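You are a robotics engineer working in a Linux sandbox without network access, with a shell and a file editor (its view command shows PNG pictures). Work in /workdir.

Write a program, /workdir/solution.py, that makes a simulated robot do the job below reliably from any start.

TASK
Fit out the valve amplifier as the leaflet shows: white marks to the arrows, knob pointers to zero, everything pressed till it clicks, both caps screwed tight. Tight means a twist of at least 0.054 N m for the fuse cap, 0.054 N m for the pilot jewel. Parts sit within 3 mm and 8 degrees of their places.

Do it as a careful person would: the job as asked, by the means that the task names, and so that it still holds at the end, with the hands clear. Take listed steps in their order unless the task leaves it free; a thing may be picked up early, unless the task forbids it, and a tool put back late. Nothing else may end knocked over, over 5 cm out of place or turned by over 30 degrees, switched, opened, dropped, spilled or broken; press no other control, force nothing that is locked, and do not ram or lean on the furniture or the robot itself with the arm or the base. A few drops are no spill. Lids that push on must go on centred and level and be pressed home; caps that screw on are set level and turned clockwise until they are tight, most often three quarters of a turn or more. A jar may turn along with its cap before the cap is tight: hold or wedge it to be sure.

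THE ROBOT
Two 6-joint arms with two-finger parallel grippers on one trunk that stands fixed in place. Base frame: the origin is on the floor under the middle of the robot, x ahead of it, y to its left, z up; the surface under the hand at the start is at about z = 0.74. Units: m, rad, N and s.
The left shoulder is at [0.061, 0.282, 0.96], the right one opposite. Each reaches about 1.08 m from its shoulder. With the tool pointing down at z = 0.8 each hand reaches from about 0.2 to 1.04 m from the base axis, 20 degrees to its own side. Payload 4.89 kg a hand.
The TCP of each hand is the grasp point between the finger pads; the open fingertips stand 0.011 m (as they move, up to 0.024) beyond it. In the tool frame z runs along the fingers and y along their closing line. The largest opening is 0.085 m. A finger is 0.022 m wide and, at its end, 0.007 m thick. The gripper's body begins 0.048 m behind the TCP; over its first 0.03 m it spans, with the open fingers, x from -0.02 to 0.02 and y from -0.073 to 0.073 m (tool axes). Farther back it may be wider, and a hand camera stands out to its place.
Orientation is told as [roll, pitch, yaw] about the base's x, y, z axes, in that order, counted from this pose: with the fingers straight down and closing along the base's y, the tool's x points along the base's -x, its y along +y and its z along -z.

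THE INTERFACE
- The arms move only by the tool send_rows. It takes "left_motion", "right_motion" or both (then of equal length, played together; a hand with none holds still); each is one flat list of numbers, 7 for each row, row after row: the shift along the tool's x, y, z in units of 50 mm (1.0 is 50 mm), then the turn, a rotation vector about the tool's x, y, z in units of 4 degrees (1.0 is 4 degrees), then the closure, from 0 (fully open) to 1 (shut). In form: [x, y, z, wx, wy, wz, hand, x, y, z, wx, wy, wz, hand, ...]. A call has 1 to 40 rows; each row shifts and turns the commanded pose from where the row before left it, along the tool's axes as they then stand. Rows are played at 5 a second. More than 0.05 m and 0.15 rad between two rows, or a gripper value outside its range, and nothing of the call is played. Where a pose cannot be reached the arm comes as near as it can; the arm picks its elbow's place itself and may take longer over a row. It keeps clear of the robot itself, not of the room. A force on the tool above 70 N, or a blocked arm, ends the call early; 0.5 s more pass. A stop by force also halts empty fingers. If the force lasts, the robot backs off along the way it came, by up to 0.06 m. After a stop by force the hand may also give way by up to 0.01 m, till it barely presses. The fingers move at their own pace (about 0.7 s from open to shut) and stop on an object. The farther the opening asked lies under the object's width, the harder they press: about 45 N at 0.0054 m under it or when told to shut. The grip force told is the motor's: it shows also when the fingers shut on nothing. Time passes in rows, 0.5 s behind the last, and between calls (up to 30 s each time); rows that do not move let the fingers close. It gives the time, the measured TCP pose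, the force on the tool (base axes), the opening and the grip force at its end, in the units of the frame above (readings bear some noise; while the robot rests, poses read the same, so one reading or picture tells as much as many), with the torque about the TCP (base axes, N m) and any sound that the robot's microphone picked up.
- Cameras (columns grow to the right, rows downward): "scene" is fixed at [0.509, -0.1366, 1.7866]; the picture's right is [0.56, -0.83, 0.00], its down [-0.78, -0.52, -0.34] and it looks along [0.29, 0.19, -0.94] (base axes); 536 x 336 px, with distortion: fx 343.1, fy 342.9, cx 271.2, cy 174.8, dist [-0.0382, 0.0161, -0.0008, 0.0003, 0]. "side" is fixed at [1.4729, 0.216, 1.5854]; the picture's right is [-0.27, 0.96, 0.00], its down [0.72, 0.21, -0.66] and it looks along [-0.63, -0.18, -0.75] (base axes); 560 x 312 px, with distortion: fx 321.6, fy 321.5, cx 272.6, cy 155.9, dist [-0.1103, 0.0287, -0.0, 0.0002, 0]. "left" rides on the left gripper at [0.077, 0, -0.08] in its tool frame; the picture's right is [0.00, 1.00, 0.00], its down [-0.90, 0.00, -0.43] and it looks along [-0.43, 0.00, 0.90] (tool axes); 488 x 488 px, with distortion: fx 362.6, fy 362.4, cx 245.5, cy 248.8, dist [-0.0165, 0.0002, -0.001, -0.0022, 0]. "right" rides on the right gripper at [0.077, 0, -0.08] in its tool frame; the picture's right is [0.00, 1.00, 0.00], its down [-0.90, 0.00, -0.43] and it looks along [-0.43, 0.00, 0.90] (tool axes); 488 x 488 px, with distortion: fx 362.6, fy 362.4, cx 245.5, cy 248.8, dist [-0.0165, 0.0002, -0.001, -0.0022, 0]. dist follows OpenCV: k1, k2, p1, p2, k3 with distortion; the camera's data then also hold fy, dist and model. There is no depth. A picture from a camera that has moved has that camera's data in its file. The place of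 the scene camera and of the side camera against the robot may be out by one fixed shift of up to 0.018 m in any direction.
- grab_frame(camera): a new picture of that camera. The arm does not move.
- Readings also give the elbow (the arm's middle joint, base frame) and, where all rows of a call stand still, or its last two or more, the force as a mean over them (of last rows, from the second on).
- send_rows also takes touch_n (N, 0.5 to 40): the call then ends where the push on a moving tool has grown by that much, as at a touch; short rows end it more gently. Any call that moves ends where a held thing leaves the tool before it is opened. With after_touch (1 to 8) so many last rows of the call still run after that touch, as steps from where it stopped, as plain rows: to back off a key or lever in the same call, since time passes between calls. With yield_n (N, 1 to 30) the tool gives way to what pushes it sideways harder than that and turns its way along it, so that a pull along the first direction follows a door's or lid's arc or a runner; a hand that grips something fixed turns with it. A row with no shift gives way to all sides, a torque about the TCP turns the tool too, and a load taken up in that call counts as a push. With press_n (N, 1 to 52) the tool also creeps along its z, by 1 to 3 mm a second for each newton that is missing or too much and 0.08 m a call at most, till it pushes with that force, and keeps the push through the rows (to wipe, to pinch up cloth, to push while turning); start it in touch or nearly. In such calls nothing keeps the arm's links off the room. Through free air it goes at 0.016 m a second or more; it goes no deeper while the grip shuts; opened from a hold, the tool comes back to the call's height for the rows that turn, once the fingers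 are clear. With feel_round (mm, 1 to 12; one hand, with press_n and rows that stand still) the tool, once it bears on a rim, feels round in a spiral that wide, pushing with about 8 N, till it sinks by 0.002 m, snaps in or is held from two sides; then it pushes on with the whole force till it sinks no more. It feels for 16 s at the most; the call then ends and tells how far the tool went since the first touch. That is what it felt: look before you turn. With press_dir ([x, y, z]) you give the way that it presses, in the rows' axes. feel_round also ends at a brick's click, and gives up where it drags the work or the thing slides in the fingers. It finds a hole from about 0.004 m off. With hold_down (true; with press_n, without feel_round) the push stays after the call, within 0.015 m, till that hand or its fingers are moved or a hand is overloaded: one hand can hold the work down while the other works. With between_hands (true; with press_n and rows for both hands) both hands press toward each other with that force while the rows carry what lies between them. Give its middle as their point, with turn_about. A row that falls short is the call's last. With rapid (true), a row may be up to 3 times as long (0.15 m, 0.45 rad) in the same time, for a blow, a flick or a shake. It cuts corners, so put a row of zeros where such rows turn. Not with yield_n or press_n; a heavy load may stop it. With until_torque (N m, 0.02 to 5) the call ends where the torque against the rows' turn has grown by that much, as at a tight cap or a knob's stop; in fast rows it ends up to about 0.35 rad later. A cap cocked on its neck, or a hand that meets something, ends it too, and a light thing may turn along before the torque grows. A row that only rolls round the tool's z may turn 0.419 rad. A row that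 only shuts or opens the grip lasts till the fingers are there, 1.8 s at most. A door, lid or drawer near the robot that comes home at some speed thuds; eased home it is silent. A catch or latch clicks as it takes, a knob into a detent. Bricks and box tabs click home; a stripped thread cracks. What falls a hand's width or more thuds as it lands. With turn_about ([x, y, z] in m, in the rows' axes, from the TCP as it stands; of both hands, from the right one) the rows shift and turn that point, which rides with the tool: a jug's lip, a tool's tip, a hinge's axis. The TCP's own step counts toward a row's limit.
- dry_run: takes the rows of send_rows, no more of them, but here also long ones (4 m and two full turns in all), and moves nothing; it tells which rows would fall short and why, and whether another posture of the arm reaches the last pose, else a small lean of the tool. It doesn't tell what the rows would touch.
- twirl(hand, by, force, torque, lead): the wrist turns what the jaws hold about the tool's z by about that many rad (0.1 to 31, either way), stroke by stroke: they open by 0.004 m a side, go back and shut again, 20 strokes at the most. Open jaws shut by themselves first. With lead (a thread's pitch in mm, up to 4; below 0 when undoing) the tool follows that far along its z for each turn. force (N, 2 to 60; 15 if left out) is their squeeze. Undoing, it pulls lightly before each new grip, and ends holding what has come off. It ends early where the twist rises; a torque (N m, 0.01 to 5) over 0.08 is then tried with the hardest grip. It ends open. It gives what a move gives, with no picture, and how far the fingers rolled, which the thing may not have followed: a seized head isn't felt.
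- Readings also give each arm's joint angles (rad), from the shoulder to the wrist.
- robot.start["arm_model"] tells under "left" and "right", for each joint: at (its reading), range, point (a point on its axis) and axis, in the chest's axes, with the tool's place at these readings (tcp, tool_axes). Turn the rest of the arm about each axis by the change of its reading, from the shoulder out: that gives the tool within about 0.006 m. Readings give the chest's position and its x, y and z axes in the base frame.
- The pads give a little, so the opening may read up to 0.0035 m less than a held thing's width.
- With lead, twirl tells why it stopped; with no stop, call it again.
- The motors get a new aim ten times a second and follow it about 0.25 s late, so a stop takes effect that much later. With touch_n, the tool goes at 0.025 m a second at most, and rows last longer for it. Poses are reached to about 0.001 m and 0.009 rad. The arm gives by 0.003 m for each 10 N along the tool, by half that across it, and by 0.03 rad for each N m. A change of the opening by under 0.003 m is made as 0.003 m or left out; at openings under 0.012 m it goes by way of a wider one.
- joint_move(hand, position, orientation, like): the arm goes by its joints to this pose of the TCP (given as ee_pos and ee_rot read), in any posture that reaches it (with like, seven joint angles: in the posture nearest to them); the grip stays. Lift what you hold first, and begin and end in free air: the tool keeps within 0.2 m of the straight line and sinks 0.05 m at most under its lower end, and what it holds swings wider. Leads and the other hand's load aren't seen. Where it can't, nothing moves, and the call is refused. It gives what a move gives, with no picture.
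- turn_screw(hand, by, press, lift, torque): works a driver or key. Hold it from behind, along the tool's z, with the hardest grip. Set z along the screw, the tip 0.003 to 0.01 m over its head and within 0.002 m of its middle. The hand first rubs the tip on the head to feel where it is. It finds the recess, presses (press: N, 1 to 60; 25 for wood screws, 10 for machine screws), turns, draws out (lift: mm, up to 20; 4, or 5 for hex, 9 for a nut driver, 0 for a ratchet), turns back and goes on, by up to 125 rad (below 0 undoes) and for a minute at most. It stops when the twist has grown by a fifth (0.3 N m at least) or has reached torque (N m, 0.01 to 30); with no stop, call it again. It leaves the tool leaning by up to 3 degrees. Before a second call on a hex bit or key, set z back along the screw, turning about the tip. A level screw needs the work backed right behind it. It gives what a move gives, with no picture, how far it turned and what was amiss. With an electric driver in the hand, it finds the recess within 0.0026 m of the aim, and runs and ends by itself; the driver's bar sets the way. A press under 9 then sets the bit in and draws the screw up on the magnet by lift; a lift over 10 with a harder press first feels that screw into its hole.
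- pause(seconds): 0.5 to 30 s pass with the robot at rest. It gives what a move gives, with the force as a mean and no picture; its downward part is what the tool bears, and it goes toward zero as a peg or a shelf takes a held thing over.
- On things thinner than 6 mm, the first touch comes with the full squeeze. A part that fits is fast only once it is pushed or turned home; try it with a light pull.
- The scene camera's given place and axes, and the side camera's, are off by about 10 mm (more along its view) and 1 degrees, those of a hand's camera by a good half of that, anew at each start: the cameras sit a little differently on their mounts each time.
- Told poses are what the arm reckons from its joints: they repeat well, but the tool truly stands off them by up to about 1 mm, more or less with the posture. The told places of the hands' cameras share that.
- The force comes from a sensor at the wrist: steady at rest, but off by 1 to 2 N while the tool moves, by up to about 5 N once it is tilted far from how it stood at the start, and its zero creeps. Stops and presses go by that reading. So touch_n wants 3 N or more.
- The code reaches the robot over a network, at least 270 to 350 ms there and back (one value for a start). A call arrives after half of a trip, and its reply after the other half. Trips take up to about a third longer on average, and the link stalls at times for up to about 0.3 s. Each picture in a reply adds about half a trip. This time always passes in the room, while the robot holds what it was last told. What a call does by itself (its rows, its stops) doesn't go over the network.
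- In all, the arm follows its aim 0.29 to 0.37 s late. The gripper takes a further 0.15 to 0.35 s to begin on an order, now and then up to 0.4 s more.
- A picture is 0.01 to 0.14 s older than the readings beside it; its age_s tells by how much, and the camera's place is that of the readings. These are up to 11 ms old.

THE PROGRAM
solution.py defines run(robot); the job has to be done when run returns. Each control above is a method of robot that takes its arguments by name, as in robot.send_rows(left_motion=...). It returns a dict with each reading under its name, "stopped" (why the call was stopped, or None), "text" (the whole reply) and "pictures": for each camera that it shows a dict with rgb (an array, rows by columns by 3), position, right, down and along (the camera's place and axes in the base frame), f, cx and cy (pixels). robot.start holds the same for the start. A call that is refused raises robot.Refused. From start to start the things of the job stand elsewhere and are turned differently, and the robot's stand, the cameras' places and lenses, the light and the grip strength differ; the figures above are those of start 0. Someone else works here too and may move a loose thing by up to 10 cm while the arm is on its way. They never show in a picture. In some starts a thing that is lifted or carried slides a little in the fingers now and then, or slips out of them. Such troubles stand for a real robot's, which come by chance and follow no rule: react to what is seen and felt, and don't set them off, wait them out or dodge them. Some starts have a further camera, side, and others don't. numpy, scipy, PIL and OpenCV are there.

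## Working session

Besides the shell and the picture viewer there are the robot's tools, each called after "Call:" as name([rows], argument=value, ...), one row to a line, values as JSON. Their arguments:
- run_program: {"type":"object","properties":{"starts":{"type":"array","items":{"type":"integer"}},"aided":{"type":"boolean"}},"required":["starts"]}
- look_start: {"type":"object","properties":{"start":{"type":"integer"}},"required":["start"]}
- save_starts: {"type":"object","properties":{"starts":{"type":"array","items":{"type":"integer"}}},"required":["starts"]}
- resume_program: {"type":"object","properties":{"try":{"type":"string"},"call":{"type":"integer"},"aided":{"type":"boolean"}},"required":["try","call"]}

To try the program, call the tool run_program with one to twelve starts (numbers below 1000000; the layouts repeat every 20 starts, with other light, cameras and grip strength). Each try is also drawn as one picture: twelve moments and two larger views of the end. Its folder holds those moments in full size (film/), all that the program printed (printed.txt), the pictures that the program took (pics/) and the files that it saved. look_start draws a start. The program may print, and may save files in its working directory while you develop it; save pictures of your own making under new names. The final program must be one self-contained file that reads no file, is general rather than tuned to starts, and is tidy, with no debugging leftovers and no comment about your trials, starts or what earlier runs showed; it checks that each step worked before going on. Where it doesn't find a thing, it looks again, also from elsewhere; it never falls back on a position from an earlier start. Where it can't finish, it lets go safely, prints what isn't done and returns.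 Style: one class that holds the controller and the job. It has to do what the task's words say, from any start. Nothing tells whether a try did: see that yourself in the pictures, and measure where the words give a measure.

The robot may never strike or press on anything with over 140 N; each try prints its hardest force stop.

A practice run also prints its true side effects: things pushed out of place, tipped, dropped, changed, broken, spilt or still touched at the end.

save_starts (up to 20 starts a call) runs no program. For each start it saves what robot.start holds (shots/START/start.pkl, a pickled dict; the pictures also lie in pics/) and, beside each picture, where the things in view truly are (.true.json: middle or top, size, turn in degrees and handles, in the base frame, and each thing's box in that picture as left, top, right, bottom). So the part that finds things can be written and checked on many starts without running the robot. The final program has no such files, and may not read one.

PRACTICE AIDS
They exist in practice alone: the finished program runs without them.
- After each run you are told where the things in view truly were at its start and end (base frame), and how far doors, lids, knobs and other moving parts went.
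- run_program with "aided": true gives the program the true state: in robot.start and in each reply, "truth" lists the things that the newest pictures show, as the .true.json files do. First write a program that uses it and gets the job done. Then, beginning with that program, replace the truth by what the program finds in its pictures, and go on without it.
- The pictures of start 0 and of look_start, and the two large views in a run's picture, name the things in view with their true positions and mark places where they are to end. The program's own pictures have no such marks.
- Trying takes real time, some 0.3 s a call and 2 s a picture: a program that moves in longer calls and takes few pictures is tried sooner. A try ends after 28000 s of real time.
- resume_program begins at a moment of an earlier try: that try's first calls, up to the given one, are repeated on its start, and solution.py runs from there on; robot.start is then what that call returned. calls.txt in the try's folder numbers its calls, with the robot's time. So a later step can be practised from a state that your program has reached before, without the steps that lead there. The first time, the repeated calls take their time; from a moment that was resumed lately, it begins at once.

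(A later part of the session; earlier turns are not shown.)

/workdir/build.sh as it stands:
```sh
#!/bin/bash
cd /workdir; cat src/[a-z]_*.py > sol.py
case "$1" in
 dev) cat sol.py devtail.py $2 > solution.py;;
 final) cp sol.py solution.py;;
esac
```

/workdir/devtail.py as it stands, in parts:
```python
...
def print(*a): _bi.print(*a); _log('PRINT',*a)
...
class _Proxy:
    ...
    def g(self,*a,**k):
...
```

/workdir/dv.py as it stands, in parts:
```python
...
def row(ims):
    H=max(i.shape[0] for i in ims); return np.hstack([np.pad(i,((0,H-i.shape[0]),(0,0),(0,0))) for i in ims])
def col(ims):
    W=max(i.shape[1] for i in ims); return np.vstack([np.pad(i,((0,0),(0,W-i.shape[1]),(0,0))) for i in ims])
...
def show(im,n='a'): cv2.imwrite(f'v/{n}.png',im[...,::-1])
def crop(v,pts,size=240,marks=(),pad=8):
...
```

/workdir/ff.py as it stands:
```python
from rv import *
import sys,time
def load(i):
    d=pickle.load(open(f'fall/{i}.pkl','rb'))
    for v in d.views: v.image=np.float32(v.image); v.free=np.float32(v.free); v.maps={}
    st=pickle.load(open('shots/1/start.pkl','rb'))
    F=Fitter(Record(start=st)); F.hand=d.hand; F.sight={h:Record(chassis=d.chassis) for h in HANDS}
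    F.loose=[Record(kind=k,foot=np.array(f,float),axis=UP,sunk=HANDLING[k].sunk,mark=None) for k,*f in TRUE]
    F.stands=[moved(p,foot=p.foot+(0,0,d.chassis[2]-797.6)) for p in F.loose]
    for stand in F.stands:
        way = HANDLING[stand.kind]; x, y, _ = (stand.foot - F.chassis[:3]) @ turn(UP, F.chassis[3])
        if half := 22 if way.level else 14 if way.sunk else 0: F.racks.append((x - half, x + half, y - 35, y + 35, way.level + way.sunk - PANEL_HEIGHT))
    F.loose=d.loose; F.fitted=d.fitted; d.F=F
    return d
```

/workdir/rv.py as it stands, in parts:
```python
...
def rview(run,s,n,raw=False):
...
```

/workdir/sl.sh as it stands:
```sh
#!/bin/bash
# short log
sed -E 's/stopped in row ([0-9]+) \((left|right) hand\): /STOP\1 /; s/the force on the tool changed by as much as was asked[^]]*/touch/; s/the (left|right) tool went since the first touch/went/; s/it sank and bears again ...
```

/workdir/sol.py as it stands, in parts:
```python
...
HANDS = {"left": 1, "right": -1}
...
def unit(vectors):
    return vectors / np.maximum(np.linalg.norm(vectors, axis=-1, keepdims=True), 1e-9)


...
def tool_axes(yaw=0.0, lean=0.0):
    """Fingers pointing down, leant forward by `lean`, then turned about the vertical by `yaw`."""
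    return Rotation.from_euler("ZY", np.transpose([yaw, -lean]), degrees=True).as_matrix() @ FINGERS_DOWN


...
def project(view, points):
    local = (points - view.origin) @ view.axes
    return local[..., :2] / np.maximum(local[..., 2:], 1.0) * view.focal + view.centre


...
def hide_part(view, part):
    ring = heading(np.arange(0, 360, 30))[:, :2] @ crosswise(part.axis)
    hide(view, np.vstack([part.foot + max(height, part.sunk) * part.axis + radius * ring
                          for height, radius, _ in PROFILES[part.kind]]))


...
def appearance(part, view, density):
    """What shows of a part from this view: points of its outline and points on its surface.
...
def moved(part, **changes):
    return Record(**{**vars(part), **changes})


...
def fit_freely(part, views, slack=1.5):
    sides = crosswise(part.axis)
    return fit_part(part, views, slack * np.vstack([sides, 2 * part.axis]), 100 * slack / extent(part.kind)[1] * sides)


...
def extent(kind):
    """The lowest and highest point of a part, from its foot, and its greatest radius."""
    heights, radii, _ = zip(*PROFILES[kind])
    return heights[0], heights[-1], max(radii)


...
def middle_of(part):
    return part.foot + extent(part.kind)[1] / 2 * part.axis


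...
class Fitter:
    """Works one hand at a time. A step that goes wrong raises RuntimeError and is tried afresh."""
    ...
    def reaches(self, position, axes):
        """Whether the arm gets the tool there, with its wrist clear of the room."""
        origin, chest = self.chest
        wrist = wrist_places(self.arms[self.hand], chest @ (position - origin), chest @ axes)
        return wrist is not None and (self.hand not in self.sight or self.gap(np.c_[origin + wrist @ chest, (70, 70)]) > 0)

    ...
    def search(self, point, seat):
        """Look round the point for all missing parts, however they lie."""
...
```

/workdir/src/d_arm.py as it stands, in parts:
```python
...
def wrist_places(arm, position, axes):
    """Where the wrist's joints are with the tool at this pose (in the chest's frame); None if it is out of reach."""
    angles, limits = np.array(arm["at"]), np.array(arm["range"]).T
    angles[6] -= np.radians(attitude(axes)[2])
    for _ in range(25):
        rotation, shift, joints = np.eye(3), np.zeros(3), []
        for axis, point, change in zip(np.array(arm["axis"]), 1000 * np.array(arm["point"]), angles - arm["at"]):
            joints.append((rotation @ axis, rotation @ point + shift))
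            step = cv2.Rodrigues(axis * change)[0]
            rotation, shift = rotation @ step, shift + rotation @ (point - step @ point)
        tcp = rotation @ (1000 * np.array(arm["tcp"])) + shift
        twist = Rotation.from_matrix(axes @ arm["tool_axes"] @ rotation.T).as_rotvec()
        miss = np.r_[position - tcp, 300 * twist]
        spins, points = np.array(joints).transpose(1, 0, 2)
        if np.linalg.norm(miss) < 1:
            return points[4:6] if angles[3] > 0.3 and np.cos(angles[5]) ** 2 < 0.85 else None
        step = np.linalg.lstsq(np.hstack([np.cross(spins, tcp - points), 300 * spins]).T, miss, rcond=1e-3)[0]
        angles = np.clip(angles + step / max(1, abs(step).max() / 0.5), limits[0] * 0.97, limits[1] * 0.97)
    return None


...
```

```bash
cd /workdir; cat runs/017_start0/log.txt | grep -v "^  [0-9]" | grep -v TRAVEL | head -48 | cut -c1-170; echo; awk -v a="power" -v n=1 '/^TAKE/{c++; on=(c==n)} on' runs/017_start0/log.txt | ./sl.sh 170 | head -14
```

```text
FIND_AMPLIFIER
    [837.02, 19.3, 797.79, -0.03] [ 0.7 -2.4 -6.1 -0.4 -0.4  0.3] [0.8 0.9 0.9]
SURVEY 806.8677303833485 -300.68691785404013
   loose <black knob [ 759.7 -295.8  748.5] ax[  0.   0. 100.] m147.0 s0.57>
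   loose <shield [ 840.2 -225.6  747.8] ax[  0.   0. 100.] m- s0.52>
   loose <shield [ 839.9 -295.9  748.1] ax[  0.   0. 100.] m- s0.52>
   loose <red knob [ 759.8 -365.8  748.1] ax[  0.   0. 100.] m174.9 s0.52>
   loose <shield [ 840.  -366.   747.8] ax[  0.   0. 100.] m- s0.48>
   loose <cream knob [ 759.3 -225.6  749.1] ax[  0.   0. 100.] m157.9 s0.44>
   loose <preamp valve [ 925.3 -366.   764.2] ax[  0.   0. 100.] m157.6 s0.41>
   loose <cream knob [ 689.5 -260.6  748.9] ax[  0.   0. 100.] m137.1 s0.41>
   loose <preamp valve [ 925.1 -225.6  764.2] ax[  0.   0. 100.] m174.4 s0.39>
   loose <preamp valve [ 925.2 -295.9  763.9] ax[  0.   0. 100.] m155.7 s0.36>
   (survey cpu 16)
FIND_AMPLIFIER
    [837.75, 36.05, 797.76, 0.0] [16.1 -5.  -5.   0.1 -0.3 -0.2] [0.9 0.9 0.9]
SURVEY 807.7484869660916 356.05289063253514
   loose <black knob [ 759.7 -295.8  748.5] ax[  0.   0. 100.] m147.0 s0.57>
   loose <shield [ 840.2 -225.6  747.8] ax[  0.   0. 100.] m- s0.52>
   loose <shield [ 839.9 -295.9  748.1] ax[  0.   0. 100.] m- s0.52>
   loose <red knob [ 759.8 -365.8  748.1] ax[  0.   0. 100.] m174.9 s0.52>
   loose <shield [ 840.  -366.   747.8] ax[  0.   0. 100.] m- s0.48>
   loose <cream knob [ 759.3 -225.6  749.1] ax[  0.   0. 100.] m157.9 s0.44>
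   loose <preamp valve [ 925.3 -366.   764.2] ax[  0.   0. 100.] m157.6 s0.41>
   loose <cream knob [ 689.5 -260.6  748.9] ax[  0.   0. 100.] m137.1 s0.41>
   loose <preamp valve [ 925.1 -225.6  764.2] ax[  0.   0. 100.] m174.4 s0.39>
   loose <preamp valve [ 925.2 -295.9  763.9] ax[  0.   0. 100.] m155.7 s0.36>
   loose <power valve [927.1 280.3 763.9] ax[  0.   0. 100.] m-162.7 s0.24>
   loose <power valve [927.3 350.9 763.8] ax[  0.   0. 100.] m-178.8 s0.24>
   loose <can [841.1 421.2 765.2] ax[  0.   0. 100.] m- s0.23>
   loose <can [841.6 279.8 764.1] ax[  0.   0. 100.] m167.1 s0.23>
   loose <rectifier [925.9 420.8 765. ] ax[  0.   0. 100.] m-165.0 s0.21>
   loose <input transformer [841.2 351.2 765.2] ax[  0.   0. 100.] m175.0 s0.20>
   loose <fuse cap [691.5 385.9 748.4] ax[  0.   0. 100.] m- s0.16>
   (survey cpu 16)
FIT power valve (80, -70) 13.5
SEARCH [837.8  36.1 797.8] <power valve [917.8 -33.9 811.3] ax[  0.   0. 100.] m-180.0 s0.00>
   lead <bulb [ 804.2 -147.9  800. ] ax[  2.4  99.2 -12.4] m- s0.11> TRUE valve shi d[ 35.4 -92.   -7.1] mark -180.0 tilt 0
   lead <bulb [805.2 -97.  793.6] ax[-5.2 94.7 31.7] m- s0.10> TRUE valve shi d[  35.6 -142.3   -7.3] mark -180.0 tilt 0
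   lead <bulb [804.5  23.  796.3] ax[-0.2 98.7 16.3] m- s0.10> TRUE pilot bul d[-46.5 227.2 -35.7] mark -180.0 tilt 0
   (locate cpu 6)
   lead <fuse [741.8 -77.2 797.2] ax[-0.4 99.9  3.6] m- s0.29> TRUE valve shi d[  98.3 -163.6   -6.8] mark -180.0 tilt 0
   lead <fuse [741.7 -45.1 798.4] ax[ -0.  -99.9  -3.3] m- s0.29> TRUE valve shi d[  98.3 -164.1   -6.9] mark -180.0 tilt 0
   lead <fuse [805.  -54.5 800.1] ax[  3.  -99.2 -12.1] m- s0.23> TRUE valve shi d[  34.6 -154.9   -7.2] mark -180.0 tilt 0
   (locate cpu 7)
EXAMINE <fuse [741.8 -77.2 797.2] ax[-0.4 99.9  3.6] m- s0.29> <power valve [917.8 -33.9 811.3] ax[  0.   0. 100.] m-180.0 s0.00>
   lead <fuse [741.5 -76.3 798. ] ax[-0.3 99.9 -3.5] m- s0.27> TRUE valve shi d[  98.6 -164.4   -6.5] mark -180.0 tilt 0
   lead <fuse [741.4 -45.  796.8] ax[   0.7 -100.    -0.8] m- s0.24> TRUE valve shi d[  98.5 -164.2   -5.7] mark -180.0 tilt 0

TAKE <power valve [927.1 280.3 763.9] ax[0. 0. 100.] m-162.7 s0.24> 
 290 t=758 l 9 p=[927.2 280.1 885.2] r=[0.1 -27.8 20. ] F=[-0.3 1. -0.2] Tz=-0.08 w=85.3 
 291 t=760 l 1 p=[927.2 280.1 884.7] r=[0.1 -27.9 20. ] F=[-0.4 1.1 -0.3] Tz=-0.08 w=51.2 
CHECKED <power valve [921.6 280.6 763.8] ax[0. 0. 100.] m-164.1 s0.35> TRUE power val d[3.4 -15.6 0.4] mark -165.0 tilt 0
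 293 t=761 l 1 p=[922.2 281. 884.9] r=[0. -28. 20.] F=[0.1 1.1 -0.6] Tz=-0.08 w=51.2 
 294 t=763 l 5 {'tn': 6} p=[922.2 280.8 873.8] r=[-0.1 -27.9 20.1] F=[0.2 1.4 1.7] Tz=-0.06 w=51.2 ['STOP3 touch]
PRINT Setback: the fingers met something on their way to the power valve.
LET_GO
 295 t=765 l 1 p=[922.1 280.8 873.9] r=[0. -27.9 20. ] F=[0. 1.3 -0.1] Tz=-0.08 w=59.3 
 296 t=766 l 3 p=[921.9 280.8 913.6] r=[0. -27.9 20. ] F=[-0.3 1. -0.9] Tz=-0.08 w=59.3 
FIT power valve (80, -70) 13.5
SEARCH [921.6 280.6 808.1] <power valve [917.8 -33.9 811.3] ax[0. 0. 100.] m-180.0 s0.00>
 297 t=768 l 4 p=[793.6 280.6 927.9] r=[0.1 -25.2 0.1] F=[0.2 0.6 -0.2] Tz=-0.03 w=59.3 
 298 t=770 l 1 p=[793.7 280.4 929.2] r=[0.1 -25. -0.3] F=[0.2 0.6 -0.4] Tz=-0.03 w=59.3 
```

```bash
cd /workdir && awk '/^FIND_AMP/{c++; on=(c==2)} /^SURVEY/{on=0} on' runs/017_start0/log.txt | ./sl.sh 150 | head -20;  awk '/^FIND_AMP/{c++; on=(c==2)} /^SURVEY/{on=0} on' runs/016_start100/log.txt | ./sl.sh 150 | head -20; grep -A1 FIND_AMP runs/017_start*/log.txt >/dev/null; for s in 1 2 3 4 5 6 7; do grep -E "^ +\[" runs/017_start$s/log.txt; done; diff <(sed -n '/def find_amplifier/,/not found/p' src_old1/e_main.py) <(sed -n '/def find_amplifier/,/not found/p' src/e_main.py)
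```

```text
FIND_AMPLIFIER
 26 t=60 l 9 p=[769.8 48.8 1027.7] r=[0.1 0. -0.1] F=[0.1 0.3 -0.9] Tz=0.01 w=85.3 
 27 t=61 l 1 p=[768.9 48.3 1028. ] r=[0. 0. 0.5] F=[-0.1 0.1 -0.6] Tz=0.01 w=85.3 
 29 t=64 l 4 p=[825.7 142. 920.2] r=[-0.1 0. 0.4] F=[0.3 0. -0.6] Tz=0.0 w=85.3 
 31 t=66 l 4 p=[806. -29.2 910. ] r=[0.1 -14.8 0.2] F=[0.4 0.9 -0.1] Tz=-0.06 w=85.3 
 33 t=68 l 3 p=[750.7 51.3 898. ] r=[-0.2 -32.1 0.3] F=[0.8 1. 0. ] Tz=-0.08 w=85.3 
 [837.75, 36.05, 797.76, 0.0] [16.1 -5. -5. 0.1 -0.3 -0.2] [0.9 0.9 0.9]
FIND_AMPLIFIER
 29 t=66 l 10 p=[788.4 36.8 1028.9] r=[-0.1 0. 0. ] F=[0. -0.5 -1.2] Tz=0.01 w=85.1 
 30 t=68 l 1 p=[786.8 35.3 1027.8] r=[-0.1 0. 0. ] F=[0.5 -0.5 -1.1] Tz=0.0 w=85.1 
 32 t=72 l 13 p=[807.2 46.9 919.8] r=[0.2 0.1 99.9] F=[0.4 0.3 -0.7] Tz=0.0 w=85.1 
 33 t=73 l 1 p=[807.5 45.9 919.8] r=[-0.2 -0.5 100.3] F=[0. -0.2 -0.3] Tz=0.01 w=85.1 
 35 t=77 l 13 p=[806.6 135.3 920.3] r=[-0.4 -0.3 -0.1] F=[0. -1.4 -0.3] Tz=0.01 w=85.1 
 37 t=81 l 13 p=[806.9 45.2 920.5] r=[0. -0.2 -100.3] F=[0.1 -0.2 -1.1] Tz=0.01 w=85.1 
 39 t=85 l 13 p=[785.9 -34.6 910.5] r=[-0.2 -15.2 -0.2] F=[-0.8 0.2 -1.1] Tz=-0.02 w=85.1 
 40 t=86 l 1 p=[787.3 -34.1 909.8] r=[-0.3 -14.7 0.2] F=[-0.9 0. -1.3] Tz=-0.04 w=85.1 
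 42 t=88 l 3 p=[732.4 46.5 898.4] r=[-0.1 -31.7 -0.2] F=[-2. -1. -1.7] Tz=0.07 w=85.1 
 43 t=89 l 1 p=[732.1 46. 897.1] r=[0.1 -32.2 0.2] F=[-1.3 -1. -1.2] Tz=0.07 w=85.1 
 [836.32, 19.44, 797.31, -0.09] [1.9 9.1 4.8 -0. 0.2 0.2] [0.8 0.9 0.9]
    [837.64, 19.69, 798.61, 0.06] [-3.5 -0.3  0.1  0.  -0.4  0.2] [0.8 0.8 0.9]
    [836.23, 29.94, 797.45, 0.09] [10.3  1.5  5.2 -0.4 -0.1  0.1] [1.1 1.1 1.1]
    [837.21, 19.11, 797.73, -0.1] [-0.9  3.5 -5.8 -0.3  0.1 -0.2] [0.8 0.9 1. ]
    [836.29, 27.67, 796.29, -0.07] [ 7.6 -1.3 -9.6  0.   0.1 -0.5] [0.9 1.  1.1]
    [836.88, 18.96, 797.72, -0.1] [ 1.  -4.  15.2 -0.1 -0.3 -0.2] [1. 1. 1.]
    [837.19, 8.5, 796.4, -0.04] [-11.5   0.4  -3.   -0.2  -0.4   0.8] [1. 1. 1.]
    [837.64, 19.77, 799.32, -0.02] [-3.7 -4.2  4.6 -0.   0.5 -0. ] [1.1 1.1 1.2]
    [836.37, 21.42, 796.92, 0.07] [-3.6 -6.3  1.7  0.1  0.  -0.2] [1.1 1.2 1.3]
    [837.27, 20.03, 798.74, 0.02] [-0.3  0.3 -9.9  0.4 -0.3  0.7] [0.9 0.9 1. ]
    [837.96, 29.32, 797.78, -0.02] [ 8.9 -0.9 -3.4  0.4 -0.2 -0.8] [1. 1. 1.]
    [836.59, 19.84, 798.32, 0.02] [ 2.2 -1.1  2.1 -0.2 -0.1  0.2] [0.9 0.8 0.8]
    [837.62, -0.32, 796.86, -0.02] [-17.5   1.9  -1.2   0.4  -0.    0.2] [0.9 0.9 0.9]
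    [837.68, 19.08, 797.61, -0.06] [-3.1  2.3  2.2 -0.1 -0.1  0.1] [0.8 0.8 0.8]
    [836.27, 43.33, 796.78, -0.02] [21.7 -2.9 -2.   0.2  0.2  0.6] [1.1 1.  1. ]
```

```bash
cd /workdir && export OMP_NUM_THREADS=1 && cat > t26.py <<'E'
from rv import *
st=pickle.load(open('shots/0/start.pkl','rb'))
F=Fitter(Record(start=st))
for h,s in HANDS.items():
    F.hand=h; print(np.round(st['arm_model'][h]['range'],2).tolist(), np.round(st['arm_model'][h]['axis'],2).tolist())
    print(h,[int(F.reaches(np.array([817,20+30*s,920.]),tool_axes(y,0))) for y in range(-160,161,20)])
E
python t26.py; sed -n '/^def wrist_places/,/^def hand_balls/p' src_old1/d_arm.py | head -30;  awk '/^FIND_AMP/{c++; on=(c==1)} /^SURVEY/{on=0} on' runs/017_start0/log.txt | ./sl.sh 150 | head -20
```

```text
[[-2.97, 2.97], [-1.66, 1.95], [0.0, 0.0], [0.03, 2.86], [-1.15, 4.76], [-2.97, 2.97], [-3.05, 3.05]] [[0.0, 0.0, -1.0], [-0.01, 1.0, 0.0], [0.0, 0.0, 0.0], [-0.01, 1.0, 0.0], [0.01, -1.0, 0.0], [1.0, 0.01, 0.0], [-0.0, 0.0, 1.0]]
left [0, 0, 0, 0, 1, 1, 1, 1, 1, 1, 1, 1, 1, 0, 0, 0, 0]
[[-2.97, 2.97], [-1.66, 1.95], [0.0, 0.0], [0.03, 2.86], [-1.15, 4.76], [-2.97, 2.97], [-3.05, 3.05]] [[0.0, 0.0, 1.0], [0.05, 1.0, 0.0], [0.0, 0.0, 0.0], [0.05, 1.0, 0.0], [-0.05, -1.0, 0.0], [-1.0, 0.05, -0.0], [0.0, 0.0, -1.0]]
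right [0, 1, 1, 1, 1, 1, 1, 1, 1, 1, 1, 1, 1, 1, 1, 1, 1]
FIND_AMPLIFIER
 3 t=5 r 8 p=[769.1 8.8 1027.4] r=[-0.1 0.1 0. ] F=[-0.2 0.1 -0.1] Tz=-0.02 w=85.3 
 5 t=9 r 13 p=[818.5 -9.2 920.2] r=[-0.3 0.1 -100.1] F=[-0.1 0. 0.5] Tz=-0.02 w=85.3 
 7 t=14 r 13 p=[818.9 -99.1 920.6] r=[0.1 -0.2 0.1] F=[0.1 0.5 0.2] Tz=-0.01 w=85.3 
 9 t=18 r 13 p=[818.5 -8.9 920.4] r=[0.1 0. 99.9] F=[-0.2 0.2 0.3] Tz=-0.02 w=85.3 
 11 t=22 r 15 p=[798.6 70.9 909.6] r=[0. -15. 0.1] F=[0.1 -0.4 -0.4] Tz=0.01 w=85.3 
 13 t=25 r 3 p=[743.2 -9.3 898.1] r=[0.5 -32.2 -0.1] F=[0.2 -0.3 -0.8] Tz=-0.01 w=85.3 
 [837.02, 19.3, 797.79, -0.03] [0.7 -2.4 -6.1 -0.4 -0.4 0.3] [0.8 0.9 0.9]
```

```bash
cd /workdir && sed -i 's/    angles\[6\] -= np.radians(attitude(axes)\[2\])/    angles[6] += np.radians(attitude(axes)[2]) * arm["axis"][6][2]/' src/d_arm.py && ./build.sh && OMP_NUM_THREADS=1 python t26.py | grep -v "^\[" ; grep -v "^  [0-9]" runs/017_start4/log.txt | grep -v -E "TRAVEL|loose|cpu|HOVER|RELEASE|^CONFIRM " | awk '/^FIT fuse/{on=1} on' | ./sl.sh 150 | head -40;  awk -v a="fuse" -v n=1 '/^FIT/{if(index($0,a))c++; on=(index($0,a)&&c==n)} on' runs/017_start4/log.txt | ./sl.sh 170 | tail -22
```

```text
left [1, 1, 1, 1, 1, 1, 1, 1, 1, 1, 1, 1, 1, 1, 1, 1, 0]
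right [0, 1, 1, 1, 1, 1, 1, 1, 1, 1, 1, 1, 1, 1, 1, 1, 1]
FIT fuse (-68, 150) -0.5
 no plan
PLAN_MOVING <fuse [828.5 177.5 829.4] ax[75.3 -19.9 -62.7] m- s0.19> <fuse [768.2 171.3 796.4] ax[0. 0. 100.] m- s0.00> 0
 plan [861.5 184.2 829.4] [-29.8 2.6 9.4] w6 <fuse [690.2 184.1 750.9] ax[-57.4 -81.9 -0. ] m- s0.19> [30.8 -21.5 55. ]
TAKE <fuse [828.5 177.5 829.4] ax[75.3 -19.9 -62.7] m- s0.19> 
PRINT Setback: the left hand was stopped: STOP1 the force on the tool passed its limit at 75 N (the readings are from after the stop); the commanded p
LET_GO
FIT fuse (-68, 150) -0.5
 no plan
PLAN_MOVING <fuse [828.5 177.5 829.4] ax[75.3 -19.9 -62.7] m- s0.19> <fuse [768.2 171.3 796.4] ax[0. 0. 100.] m- s0.00> 0
 no plan
PLAN_MOVING <fuse [828.5 177.5 829.4] ax[75.3 -19.9 -62.7] m- s0.19> <fuse [769.7 169.8 798.8] ax[0. 0. 100.] m- s0.00> 0
 no plan
PRINT Setback: no grip on the fuse would do.
LET_GO
FIT fuse (-68, 150) -0.5
SEARCH [840.3 174.4 819.5] <fuse [769.7 169.8 798.8] ax[0. 0. 100.] m- s0.00>
 lead <fuse [737.5 80.3 821.6] ax[9. -38.7 -91.8] m- s0.20> TRUE pilot bul d[30.1 45.8 4.9] mark -180.0 tilt 0
 lead <fuse [937.5 150.1 875.7] ax[78.6 -1.3 -61.8] m- s0.18> TRUE rectifier d[-33.8 -74.9 -18. ] mark -180.0 tilt 0
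 lead <fuse [962.8 148. 855.4] ax[-77.3 6.5 63.1] m- s0.15> TRUE rectifier d[-34.7 -74. -17.3] mark -180.0 tilt 0
EXAMINE <fuse [737.5 80.3 821.6] ax[9. -38.7 -91.8] m- s0.20> <fuse [769.7 169.8 798.8] ax[0. 0. 100.] m- s0.00>
 lead <fuse [731.4 59.1 819.6] ax[36.4 37.1 -85.4] m- s0.20> TRUE pilot bul d[31.8 55.1 5.8] mark -180.0 tilt 0
 lead <fuse [743.5 71.3 791. ] ax[-35.1 -36.2 86.3] m- s0.17> TRUE pilot bul d[31. 54.4 7.4] mark -180.0 tilt 0
 lead <fuse [731.4 70.2 814.6] ax[48.1 -3. -87.6] m- s0.15> TRUE pilot bul d[30. 50.3 11.2] mark -180.0 tilt 0
EXAMINEED <fuse [731.4 59.1 819.6] ax[36.4 37.1 -85.4] m- s0.20> TRUE pilot bul d[31.8 55.1 5.8] mark -180.0 tilt 0
EXAMINE <fuse [937.5 150.1 875.7] ax[78.6 -1.3 -61.8] m- s0.18> <fuse [769.7 169.8 798.8] ax[0. 0. 100.] m- s0.00>
 lead <fuse [922.7 164.5 892.6] ax[30.9 -69.5 -64.9] m- s0.10> TRUE rectifier d[-11.5 -78.6 -34.3] mark -180.0 tilt 0
 lead <fuse [931.4 144.4 873.9] ax[-29.3 71. 64. ] m- s0.09> TRUE rectifier d[-10.7 -80.6 -36. ] mark -180.0 tilt 0
 lead <fuse [926.8 161.9 883.2] ax[30.5 -74.3 -59.6] m- s0.08> TRUE rectifier d[-15.6 -75.2 -25.9] mark -180.0 tilt 0
EXAMINEED <fuse [922.7 164.5 892.6] ax[30.9 -69.5 -64.9] m- s0.10> TRUE rectifier d[-11.5 -78.6 -34.3] mark -180.0 tilt 0
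EXAMINE <fuse [962.8 148. 855.4] ax[-77.3 6.5 63.1] m- s0.15> <fuse [769.7 169.8 798.8] ax[0. 0. 100.] m- s0.00>
 lead <fuse [922.4 163.8 894.3] ax[31.6 -65.3 -68.8] m- s0.10> TRUE rectifier d[-11.4 -78.5 -35.5] mark -180.0 tilt 0
 lead <fuse [931.7 144.4 873.7] ax[-31.8 63.2 70.7] m- s0.09> TRUE rectifier d[-10.7 -79.4 -36.8] mark -180.0 tilt 0
 lead <fuse [927.8 161.8 882.3] ax[28.7 -73.3 -61.6] m- s0.08> TRUE rectifier d[-16.4 -75.2 -24.6] mark -180.0 tilt 0
EXAMINEED <fuse [922.4 163.8 894.3] ax[31.6 -65.3 -68.8] m- s0.10> TRUE rectifier d[-11.4 -78.5 -35.5] mark -180.0 tilt 0
 missing []
 no plan
PLAN_MOVING <fuse [731.4 59.1 819.6] ax[36.4 37.1 -85.4] m- s0.20> <fuse [768.2 171.3 796.4] ax[0. 0. 100.] m- s0.00> 0
 plan [745.1 75.1 827.7] [-28.4 22.8 48. ] w6 <fuse [690.3 84.1 750.9] ax[-57.4 -81.9 -0. ] m- s0.20> [18.3 -12.8 55. ]
TAKE <fuse [731.4 59.1 819.6] ax[36.4 37.1 -85.4] m- s0.20> 
FIT fuse (-68, 150) -0.5
 no plan
PLAN_MOVING <fuse [828.5 177.5 829.4] ax[75.3 -19.9 -62.7] m- s0.19> <fuse [768.2 171.3 796.4] ax[0. 0. 100.] m- s0.00> 0
 plan [861.5 184.2 829.4] [-29.8 2.6 9.4] w6 <fuse [690.2 184.1 750.9] ax[-57.4 -81.9 -0. ] m- s0.19> [30.8 -21.5 55. ]
 (plan_moving cpu 7)
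TAKE <fuse [828.5 177.5 829.4] ax[75.3 -19.9 -62.7] m- s0.19> 
 571 t=1190 l 2 p=[768.3 121.1 912.3] r=[0.2 0.1 0. ] F=[-0.9 -0.2 -0.9] Tz=0.0 w=19.2 
 572 t=1192 l 5 p=[858.5 201.5 913. ] r=[-29. 7.2 7.6] F=[-3.4 1. 1.1] Tz=0.21 w=19.2 
 573 t=1193 l 1 p=[858.3 200.5 911.8] r=[-29. 7.2 7.6] F=[-3.1 0.9 1.3] Tz=0.19 w=19.2 
 574 t=1194 l 2 p=[859.8 202.2 880.9] r=[-30.7 6.8 7.3] F=[-4.8 5.9 40.4] Tz=0.19 w=22.0 
 575 t=1196 l 1 p=[862.6 203. 880. ] r=[-32.1 7.4 7.1] F=[-2.7 2.3 3.8] Tz=0.17 w=24.5 ['stops so far: 1, the hardest at 75 N', 'STOP1 the force on the tool passed its li
PRINT Setback: the left hand was stopped: STOP1 the force on the tool passed its limit at 75 N (the readings are from after the stop); the commanded pose is now the measu
LET_GO
 576 t=1198 l 1 p=[862.6 202.1 880.2] r=[-31.5 7.1 7.2] F=[-4. 1.1 1.2] Tz=0.26 w=32.9 ['stops so far: 1, the hardest at 75 N']
 577 t=1200 l 3 p=[861.7 202.6 917.9] r=[-31. 6.9 7.3] F=[-4.2 1.7 1.2] Tz=0.27 w=32.9 ['stops so far: 1, the hardest at 75 N']
 578 t=1201 l 1 p=[862.7 202.6 919.5] r=[-31.9 7.3 7.2] F=[-3.7 1.4 1.1] Tz=0.24 w=32.9 ['stops so far: 1, the hardest at 75 N']
```

```bash
cd /workdir && cat dv.py | sed -n 1,60p; sed -n 31,45p rv.py; grep -E "loose <(fuse|bulb|jewel)" runs/017_start4/log.txt; grep -n -E "^EXAMINE|look left" runs/017_start4/log.txt | grep -B7 EXAMINEED | tail -28 | awk '{printf "%s %s | ", $2, $3} END{print ""}'
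```

```text
from sol import *
import pickle,functools
np.set_printoptions(precision=2,suppress=True,linewidth=200)
M=pickle.load(open('mounts.pkl','rb'))
@functools.lru_cache(2)
def shots(run,s): return pickle.load(open(f'runs/{run}_start{s}/shots.pkl','rb'))
def view(run,s,i):
    t,h,r=shots(run,s)[i]; v=remounted(make_view(r['pictures'][h],M[s,h][2]),M[s,h][1]); v.tag=t; v.hand=h; v.truth=r.get('truth',[])
    st=r['state']; v.tcp=1000*np.array(st[h+'_ee_pos']); v.tool=Rotation.from_euler('xyz',st[h+'_ee_rot']).as_matrix()@FINGERS_DOWN; v.width=1000*st[h+'_width']
    if 'hide_fingers' in globals(): hide_fingers(v,v.tcp,v.tool,v.width)
    return v
def rgb(im): return np.uint8((np.exp(im)-20).clip(0,255))
def elev(v,foot,h0,h1,half,ppm=6,grid=5):
    foot=np.array(foot,float); d=unit((foot-v.origin)*[1,1,0]); side=np.array([d[1],-d[0],0])
    t=(np.arange(-half*ppm,half*ppm)+0.5)/ppm; zz=h1-(np.arange((h1-h0)*ppm)+0.5)/ppm
    X=foot+t[None,:,None]*side+zz[:,None,None]*UP; im=rgb(sample(v.image,project(v,X))).copy()
    for z in range(int(np.ceil(h0/grid))*grid,h1+1,grid):
        y=int((h1-z)*ppm)
        if z%10==0: cv2.putText(im,str(z),(0,y+4),0,0.4,(255,0,255),1)
        for k in range(-(half//grid)*grid,half+1,grid): cv2.circle(im,(int((k+half)*ppm),y),1,(255,0,255) if k else (0,255,0),-1)
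    return im
def row(ims):
    H=max(i.shape[0] for i in ims); return np.hstack([np.pad(i,((0,H-i.shape[0]),(0,0),(0,0))) for i in ims])
def col(ims):
    W=max(i.shape[1] for i in ims); return np.vstack([np.pad(i,((0,0),(0,W-i.shape[1]),(0,0))) for i in ims])
def grid(ims,n): return col([row(ims[i:i+n]) for i in range(0,len(ims),n)])
def show(im,n='a'): cv2.imwrite(f'v/{n}.png',im[...,::-1])
def crop(v,pts,size=240,marks=(),pad=8):
    uv=project(v,np.array(pts,float)).reshape(-1,2); c=(uv.min(0)+uv.max(0))/2; half=(uv.max(0)-uv.min(0)).max()/2+pad
    k=size/2/half; t=-(np.arange(size)+0.5-size/2)/k
    px=np.stack(np.broadcast_arrays(c[0]+t[None],c[1]+t[:,None]),-1)
    im=rgb(cv2.remap(v.image,np.float32(px),None,cv2.INTER_CUBIC)).copy()
    im[sample(v.free,px)<0.5]//=np.uint8([1,2,2])
    for m,colr in marks:
        for p in np.reshape(m,(-1,2)):
            q=size/2-0.5-(p-c)*k; cv2.circle(im,tuple(np.int32(q*8)),8,colr,-1,cv2.LINE_AA,3)
    return im
TRUE=[('power valve',925,265,764.5),('power valve',925,335,764.5),('rectifier',925,405,764.5),('input transformer',840,335,764.5),('can',840,265,764.5),('can',840,405,764.5),
('preamp valve',925,-225,764.5),('preamp valve',925,-295,764.5),('preamp valve',925,-365,764.5),('shield',840,-225,748.5),('shield',840,-295,748.5),('shield',840,-365,748.5),
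('bulb',758,265,748.5),('fuse',758,335,748.5),('jewel',690,300,748.5),('fuse cap',690,370,748.5),('red knob',760,-365,748.5),('cream knob',760,-225,748.5),('cream knob',690,-260,748.5),('black knob',760,-295,748.5)]
    state=next(x[2] for x in R[:n][::-1]+[(0,0,st)] if h+'_ee_pos' in x[2])
    if raw: v=make_view(r['pictures'][h])
    else: sg=calib(run,s)[h]; v=remounted(make_view(r['pictures'][h],sg.gain),sg.mount)
    v.hand=h; v.truth=r.get('truth',[])
    v.tcp=1000*np.array(state[h+'_ee_pos']); v.tool=Rotation.from_euler('xyz',state[h+'_ee_rot']).as_matrix()@FINGERS_DOWN; v.width=1000*state[h+'_width']
    hide_fingers(v,v.tcp,v.tool,v.width); return v
   loose <fuse cap [689.2 370.7 748.5] ax[  0.   0. 100.] m- s0.46>
   loose <bulb [757.1 266.1 747.9] ax[  0.   0. 100.] m- s0.40>
   loose <jewel [689.2 301.3 747.5] ax[  0.   0. 100.] m- s0.15>
<fuse [922.7 | <fuse [962.8 | 612 look | 614 look | 616 look | 619 look | <fuse [922.4 |   | 636 look | 638 look | <fuse [735.3 | 640 look | 642 look | 644 look | 646 look | <fuse [728.3 | <fuse [791. | 649 look | 651 look | 653 look | 655 look | <fuse [762.6 | <fuse [739.2 | 657 look | 660 look | 662 look | 665 look | <fuse [739.9 | 
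```

```bash
cd /workdir && export OMP_NUM_THREADS=1 && cat > t27.py <<'E'
# edge / colour parts of the score for true fallen parts
from ff import *
import sol
G=pickle.load(open('fall/G.pkl','rb'))
_b=sol.blend; last=[]
def blend2(v,c): r=_b(v,c); last.append(r); return r
sol.blend=blend2
res={}
for i,p in G.items():
    d=load(i); p=moved(p,sunk=0,mark=None)
    for q in d.F.loose+d.F.fitted:
        for v in d.views: hide_part(v,q)
    f=fit_freely(p,d.views); res.setdefault(p.kind,[]).append(f"{i}:{last[-2][0]:.2f}x{last[-1][0]:.2f}")
for k,v in res.items(): print(k,*v)
E
python t27.py
```

```text
power valve 0:0.44x0.81 5:0.34x0.74 10:0.22x0.68 15:0.30x0.60 46:0.44x0.71 56:0.52x0.77
preamp valve 1:0.28x0.58 2:0.29x0.74 16:0.40x0.79 20:0.44x0.57 32:0.34x0.63 33:0.25x0.77 34:0.39x0.87 36:0.42x0.59 43:0.34x0.54
bulb 3:0.54x0.84 22:0.51x0.63 38:0.31x0.61 45:0.50x0.70 49:0.43x0.70
red knob 4:0.64x0.47 9:0.64x0.74 55:0.46x0.50
shield 6:0.66x0.93 7:0.61x0.62 8:0.49x0.92 17:0.48x0.87 18:0.56x0.71 21:0.57x0.78 26:0.52x0.70 35:0.55x0.98 37:0.54x0.67 44:0.49x0.86 53:0.56x0.80 59:0.40x0.74
can 12:0.52x0.75 13:0.69x0.69 42:0.62x0.69
fuse cap 14:0.81x0.81 24:0.81x0.68 28:0.82x0.73 40:0.67x0.66 54:0.78x0.77
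jewel 19:0.30x0.71 23:0.40x0.70 39:0.40x0.58
input transformer 25:0.38x0.62 31:0.55x0.70 41:0.53x0.65 48:0.73x0.80 52:0.44x0.76
fuse 27:0.19x0.49 50:0.30x0.91 60:0.35x0.83
rectifier 47:0.50x0.74
```

```bash
cd /workdir && export OMP_NUM_THREADS=1 && cat > ex.py <<'E'
# examine groups of a dev run
from rv import *
import re,sol
def parse(t):
    m=re.search(r'<([a-z ]+) \[([^\]]+)\] ax\[([^\]]+)\] m\S+ s([\d.]+)>',t)
    return Record(kind=m[1],foot=np.array(m[2].split(),float),axis=unit(np.array(m[3].split(),float)),sunk=0,mark=None,score=float(m[4]))
def groups(run,s,tag='EXAMINE'):
    out=[];cur=None
    for l in open(f'runs/{run}_start{s}/log.txt'):
        if l.startswith(tag+' '): cur=[]
        elif cur is not None and (' look left' in l or ' look right' in l): cur.append(int(l.split()[0]))
        elif l.startswith('EXAMINEED') and cur is not None: out.append((cur,parse(l),l.strip())); cur=None
    return out
def early(run,s):
    ns=[]
    for l in open(f'runs/{run}_start{s}/log.txt'):
        if l.startswith('FIT'): break
        if ' look left' in l or ' look right' in l: ns.append(int(l.split()[0]))
    return ns
_b=sol.blend; last=[]
def blend2(v,c): r=_b(v,c); last.append(r); del last[:-2]; return r
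sol.blend=blend2
def outline(p,v): return project(v,p.foot+appearance(p,v,60).edges)
def strip(p,vs,size=150): return row([crop(v,[middle_of(p)+d*(extent(p.kind)[1]*0.6+5) for d in np.vstack([np.eye(3),-np.eye(3)])],size,[(outline(p,v),(255,0,255))],pad=4) for v in vs])
E
cat > t26.py <<'E'
from ex import *
ims=[]; E=[rview('017',4,n) for n in early('017',4)]
for ns,p,l in groups('017',4):
    if p.kind!='fuse' or p.score<0.16: continue
    vs=[rview('017',4,n) for n in ns]; f=fit_freely(p,vs,0.5); a=f"{last[0][0]:.2f}x{last[1][0]:.2f}"; g=fit_freely(p,E,0.7)
    print(ns,p.foot,p.axis,p.score,a,'before %.2f'%g.score); ims.append(strip(p,vs))
show(col(ims[:7]))
E
python t26.py
```

```text
[67, 69, 74, 76, 78, 80] [851.7 114.6 809.5] [-0.72 -0.39  0.58] 0.18 0.23x0.78 before 0.06
[82, 84, 86, 88, 90, 93] [884.4 -32.4 803.7] [ 0.05 -0.98 -0.21] 0.18 0.33x0.56 before 0.09
[95, 97, 100, 102, 104, 106] [828.5 177.5 829.4] [ 0.75 -0.2  -0.63] 0.19 0.24x0.79 before 0.07
[596, 598, 600, 602] [731.4  59.1 819.6] [ 0.36  0.37 -0.85] 0.2 0.26x0.79 before 0.11
[649, 651, 653, 655] [762.6  -7.5 814.8] [ 0.85  0.14 -0.5 ] 0.16 0.19x0.87 before 0.06
[657, 660, 662, 665] [739.9 -75.3 797.1] [ 0.01  1.   -0.04] 0.2 0.26x0.76 before 0.19
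```

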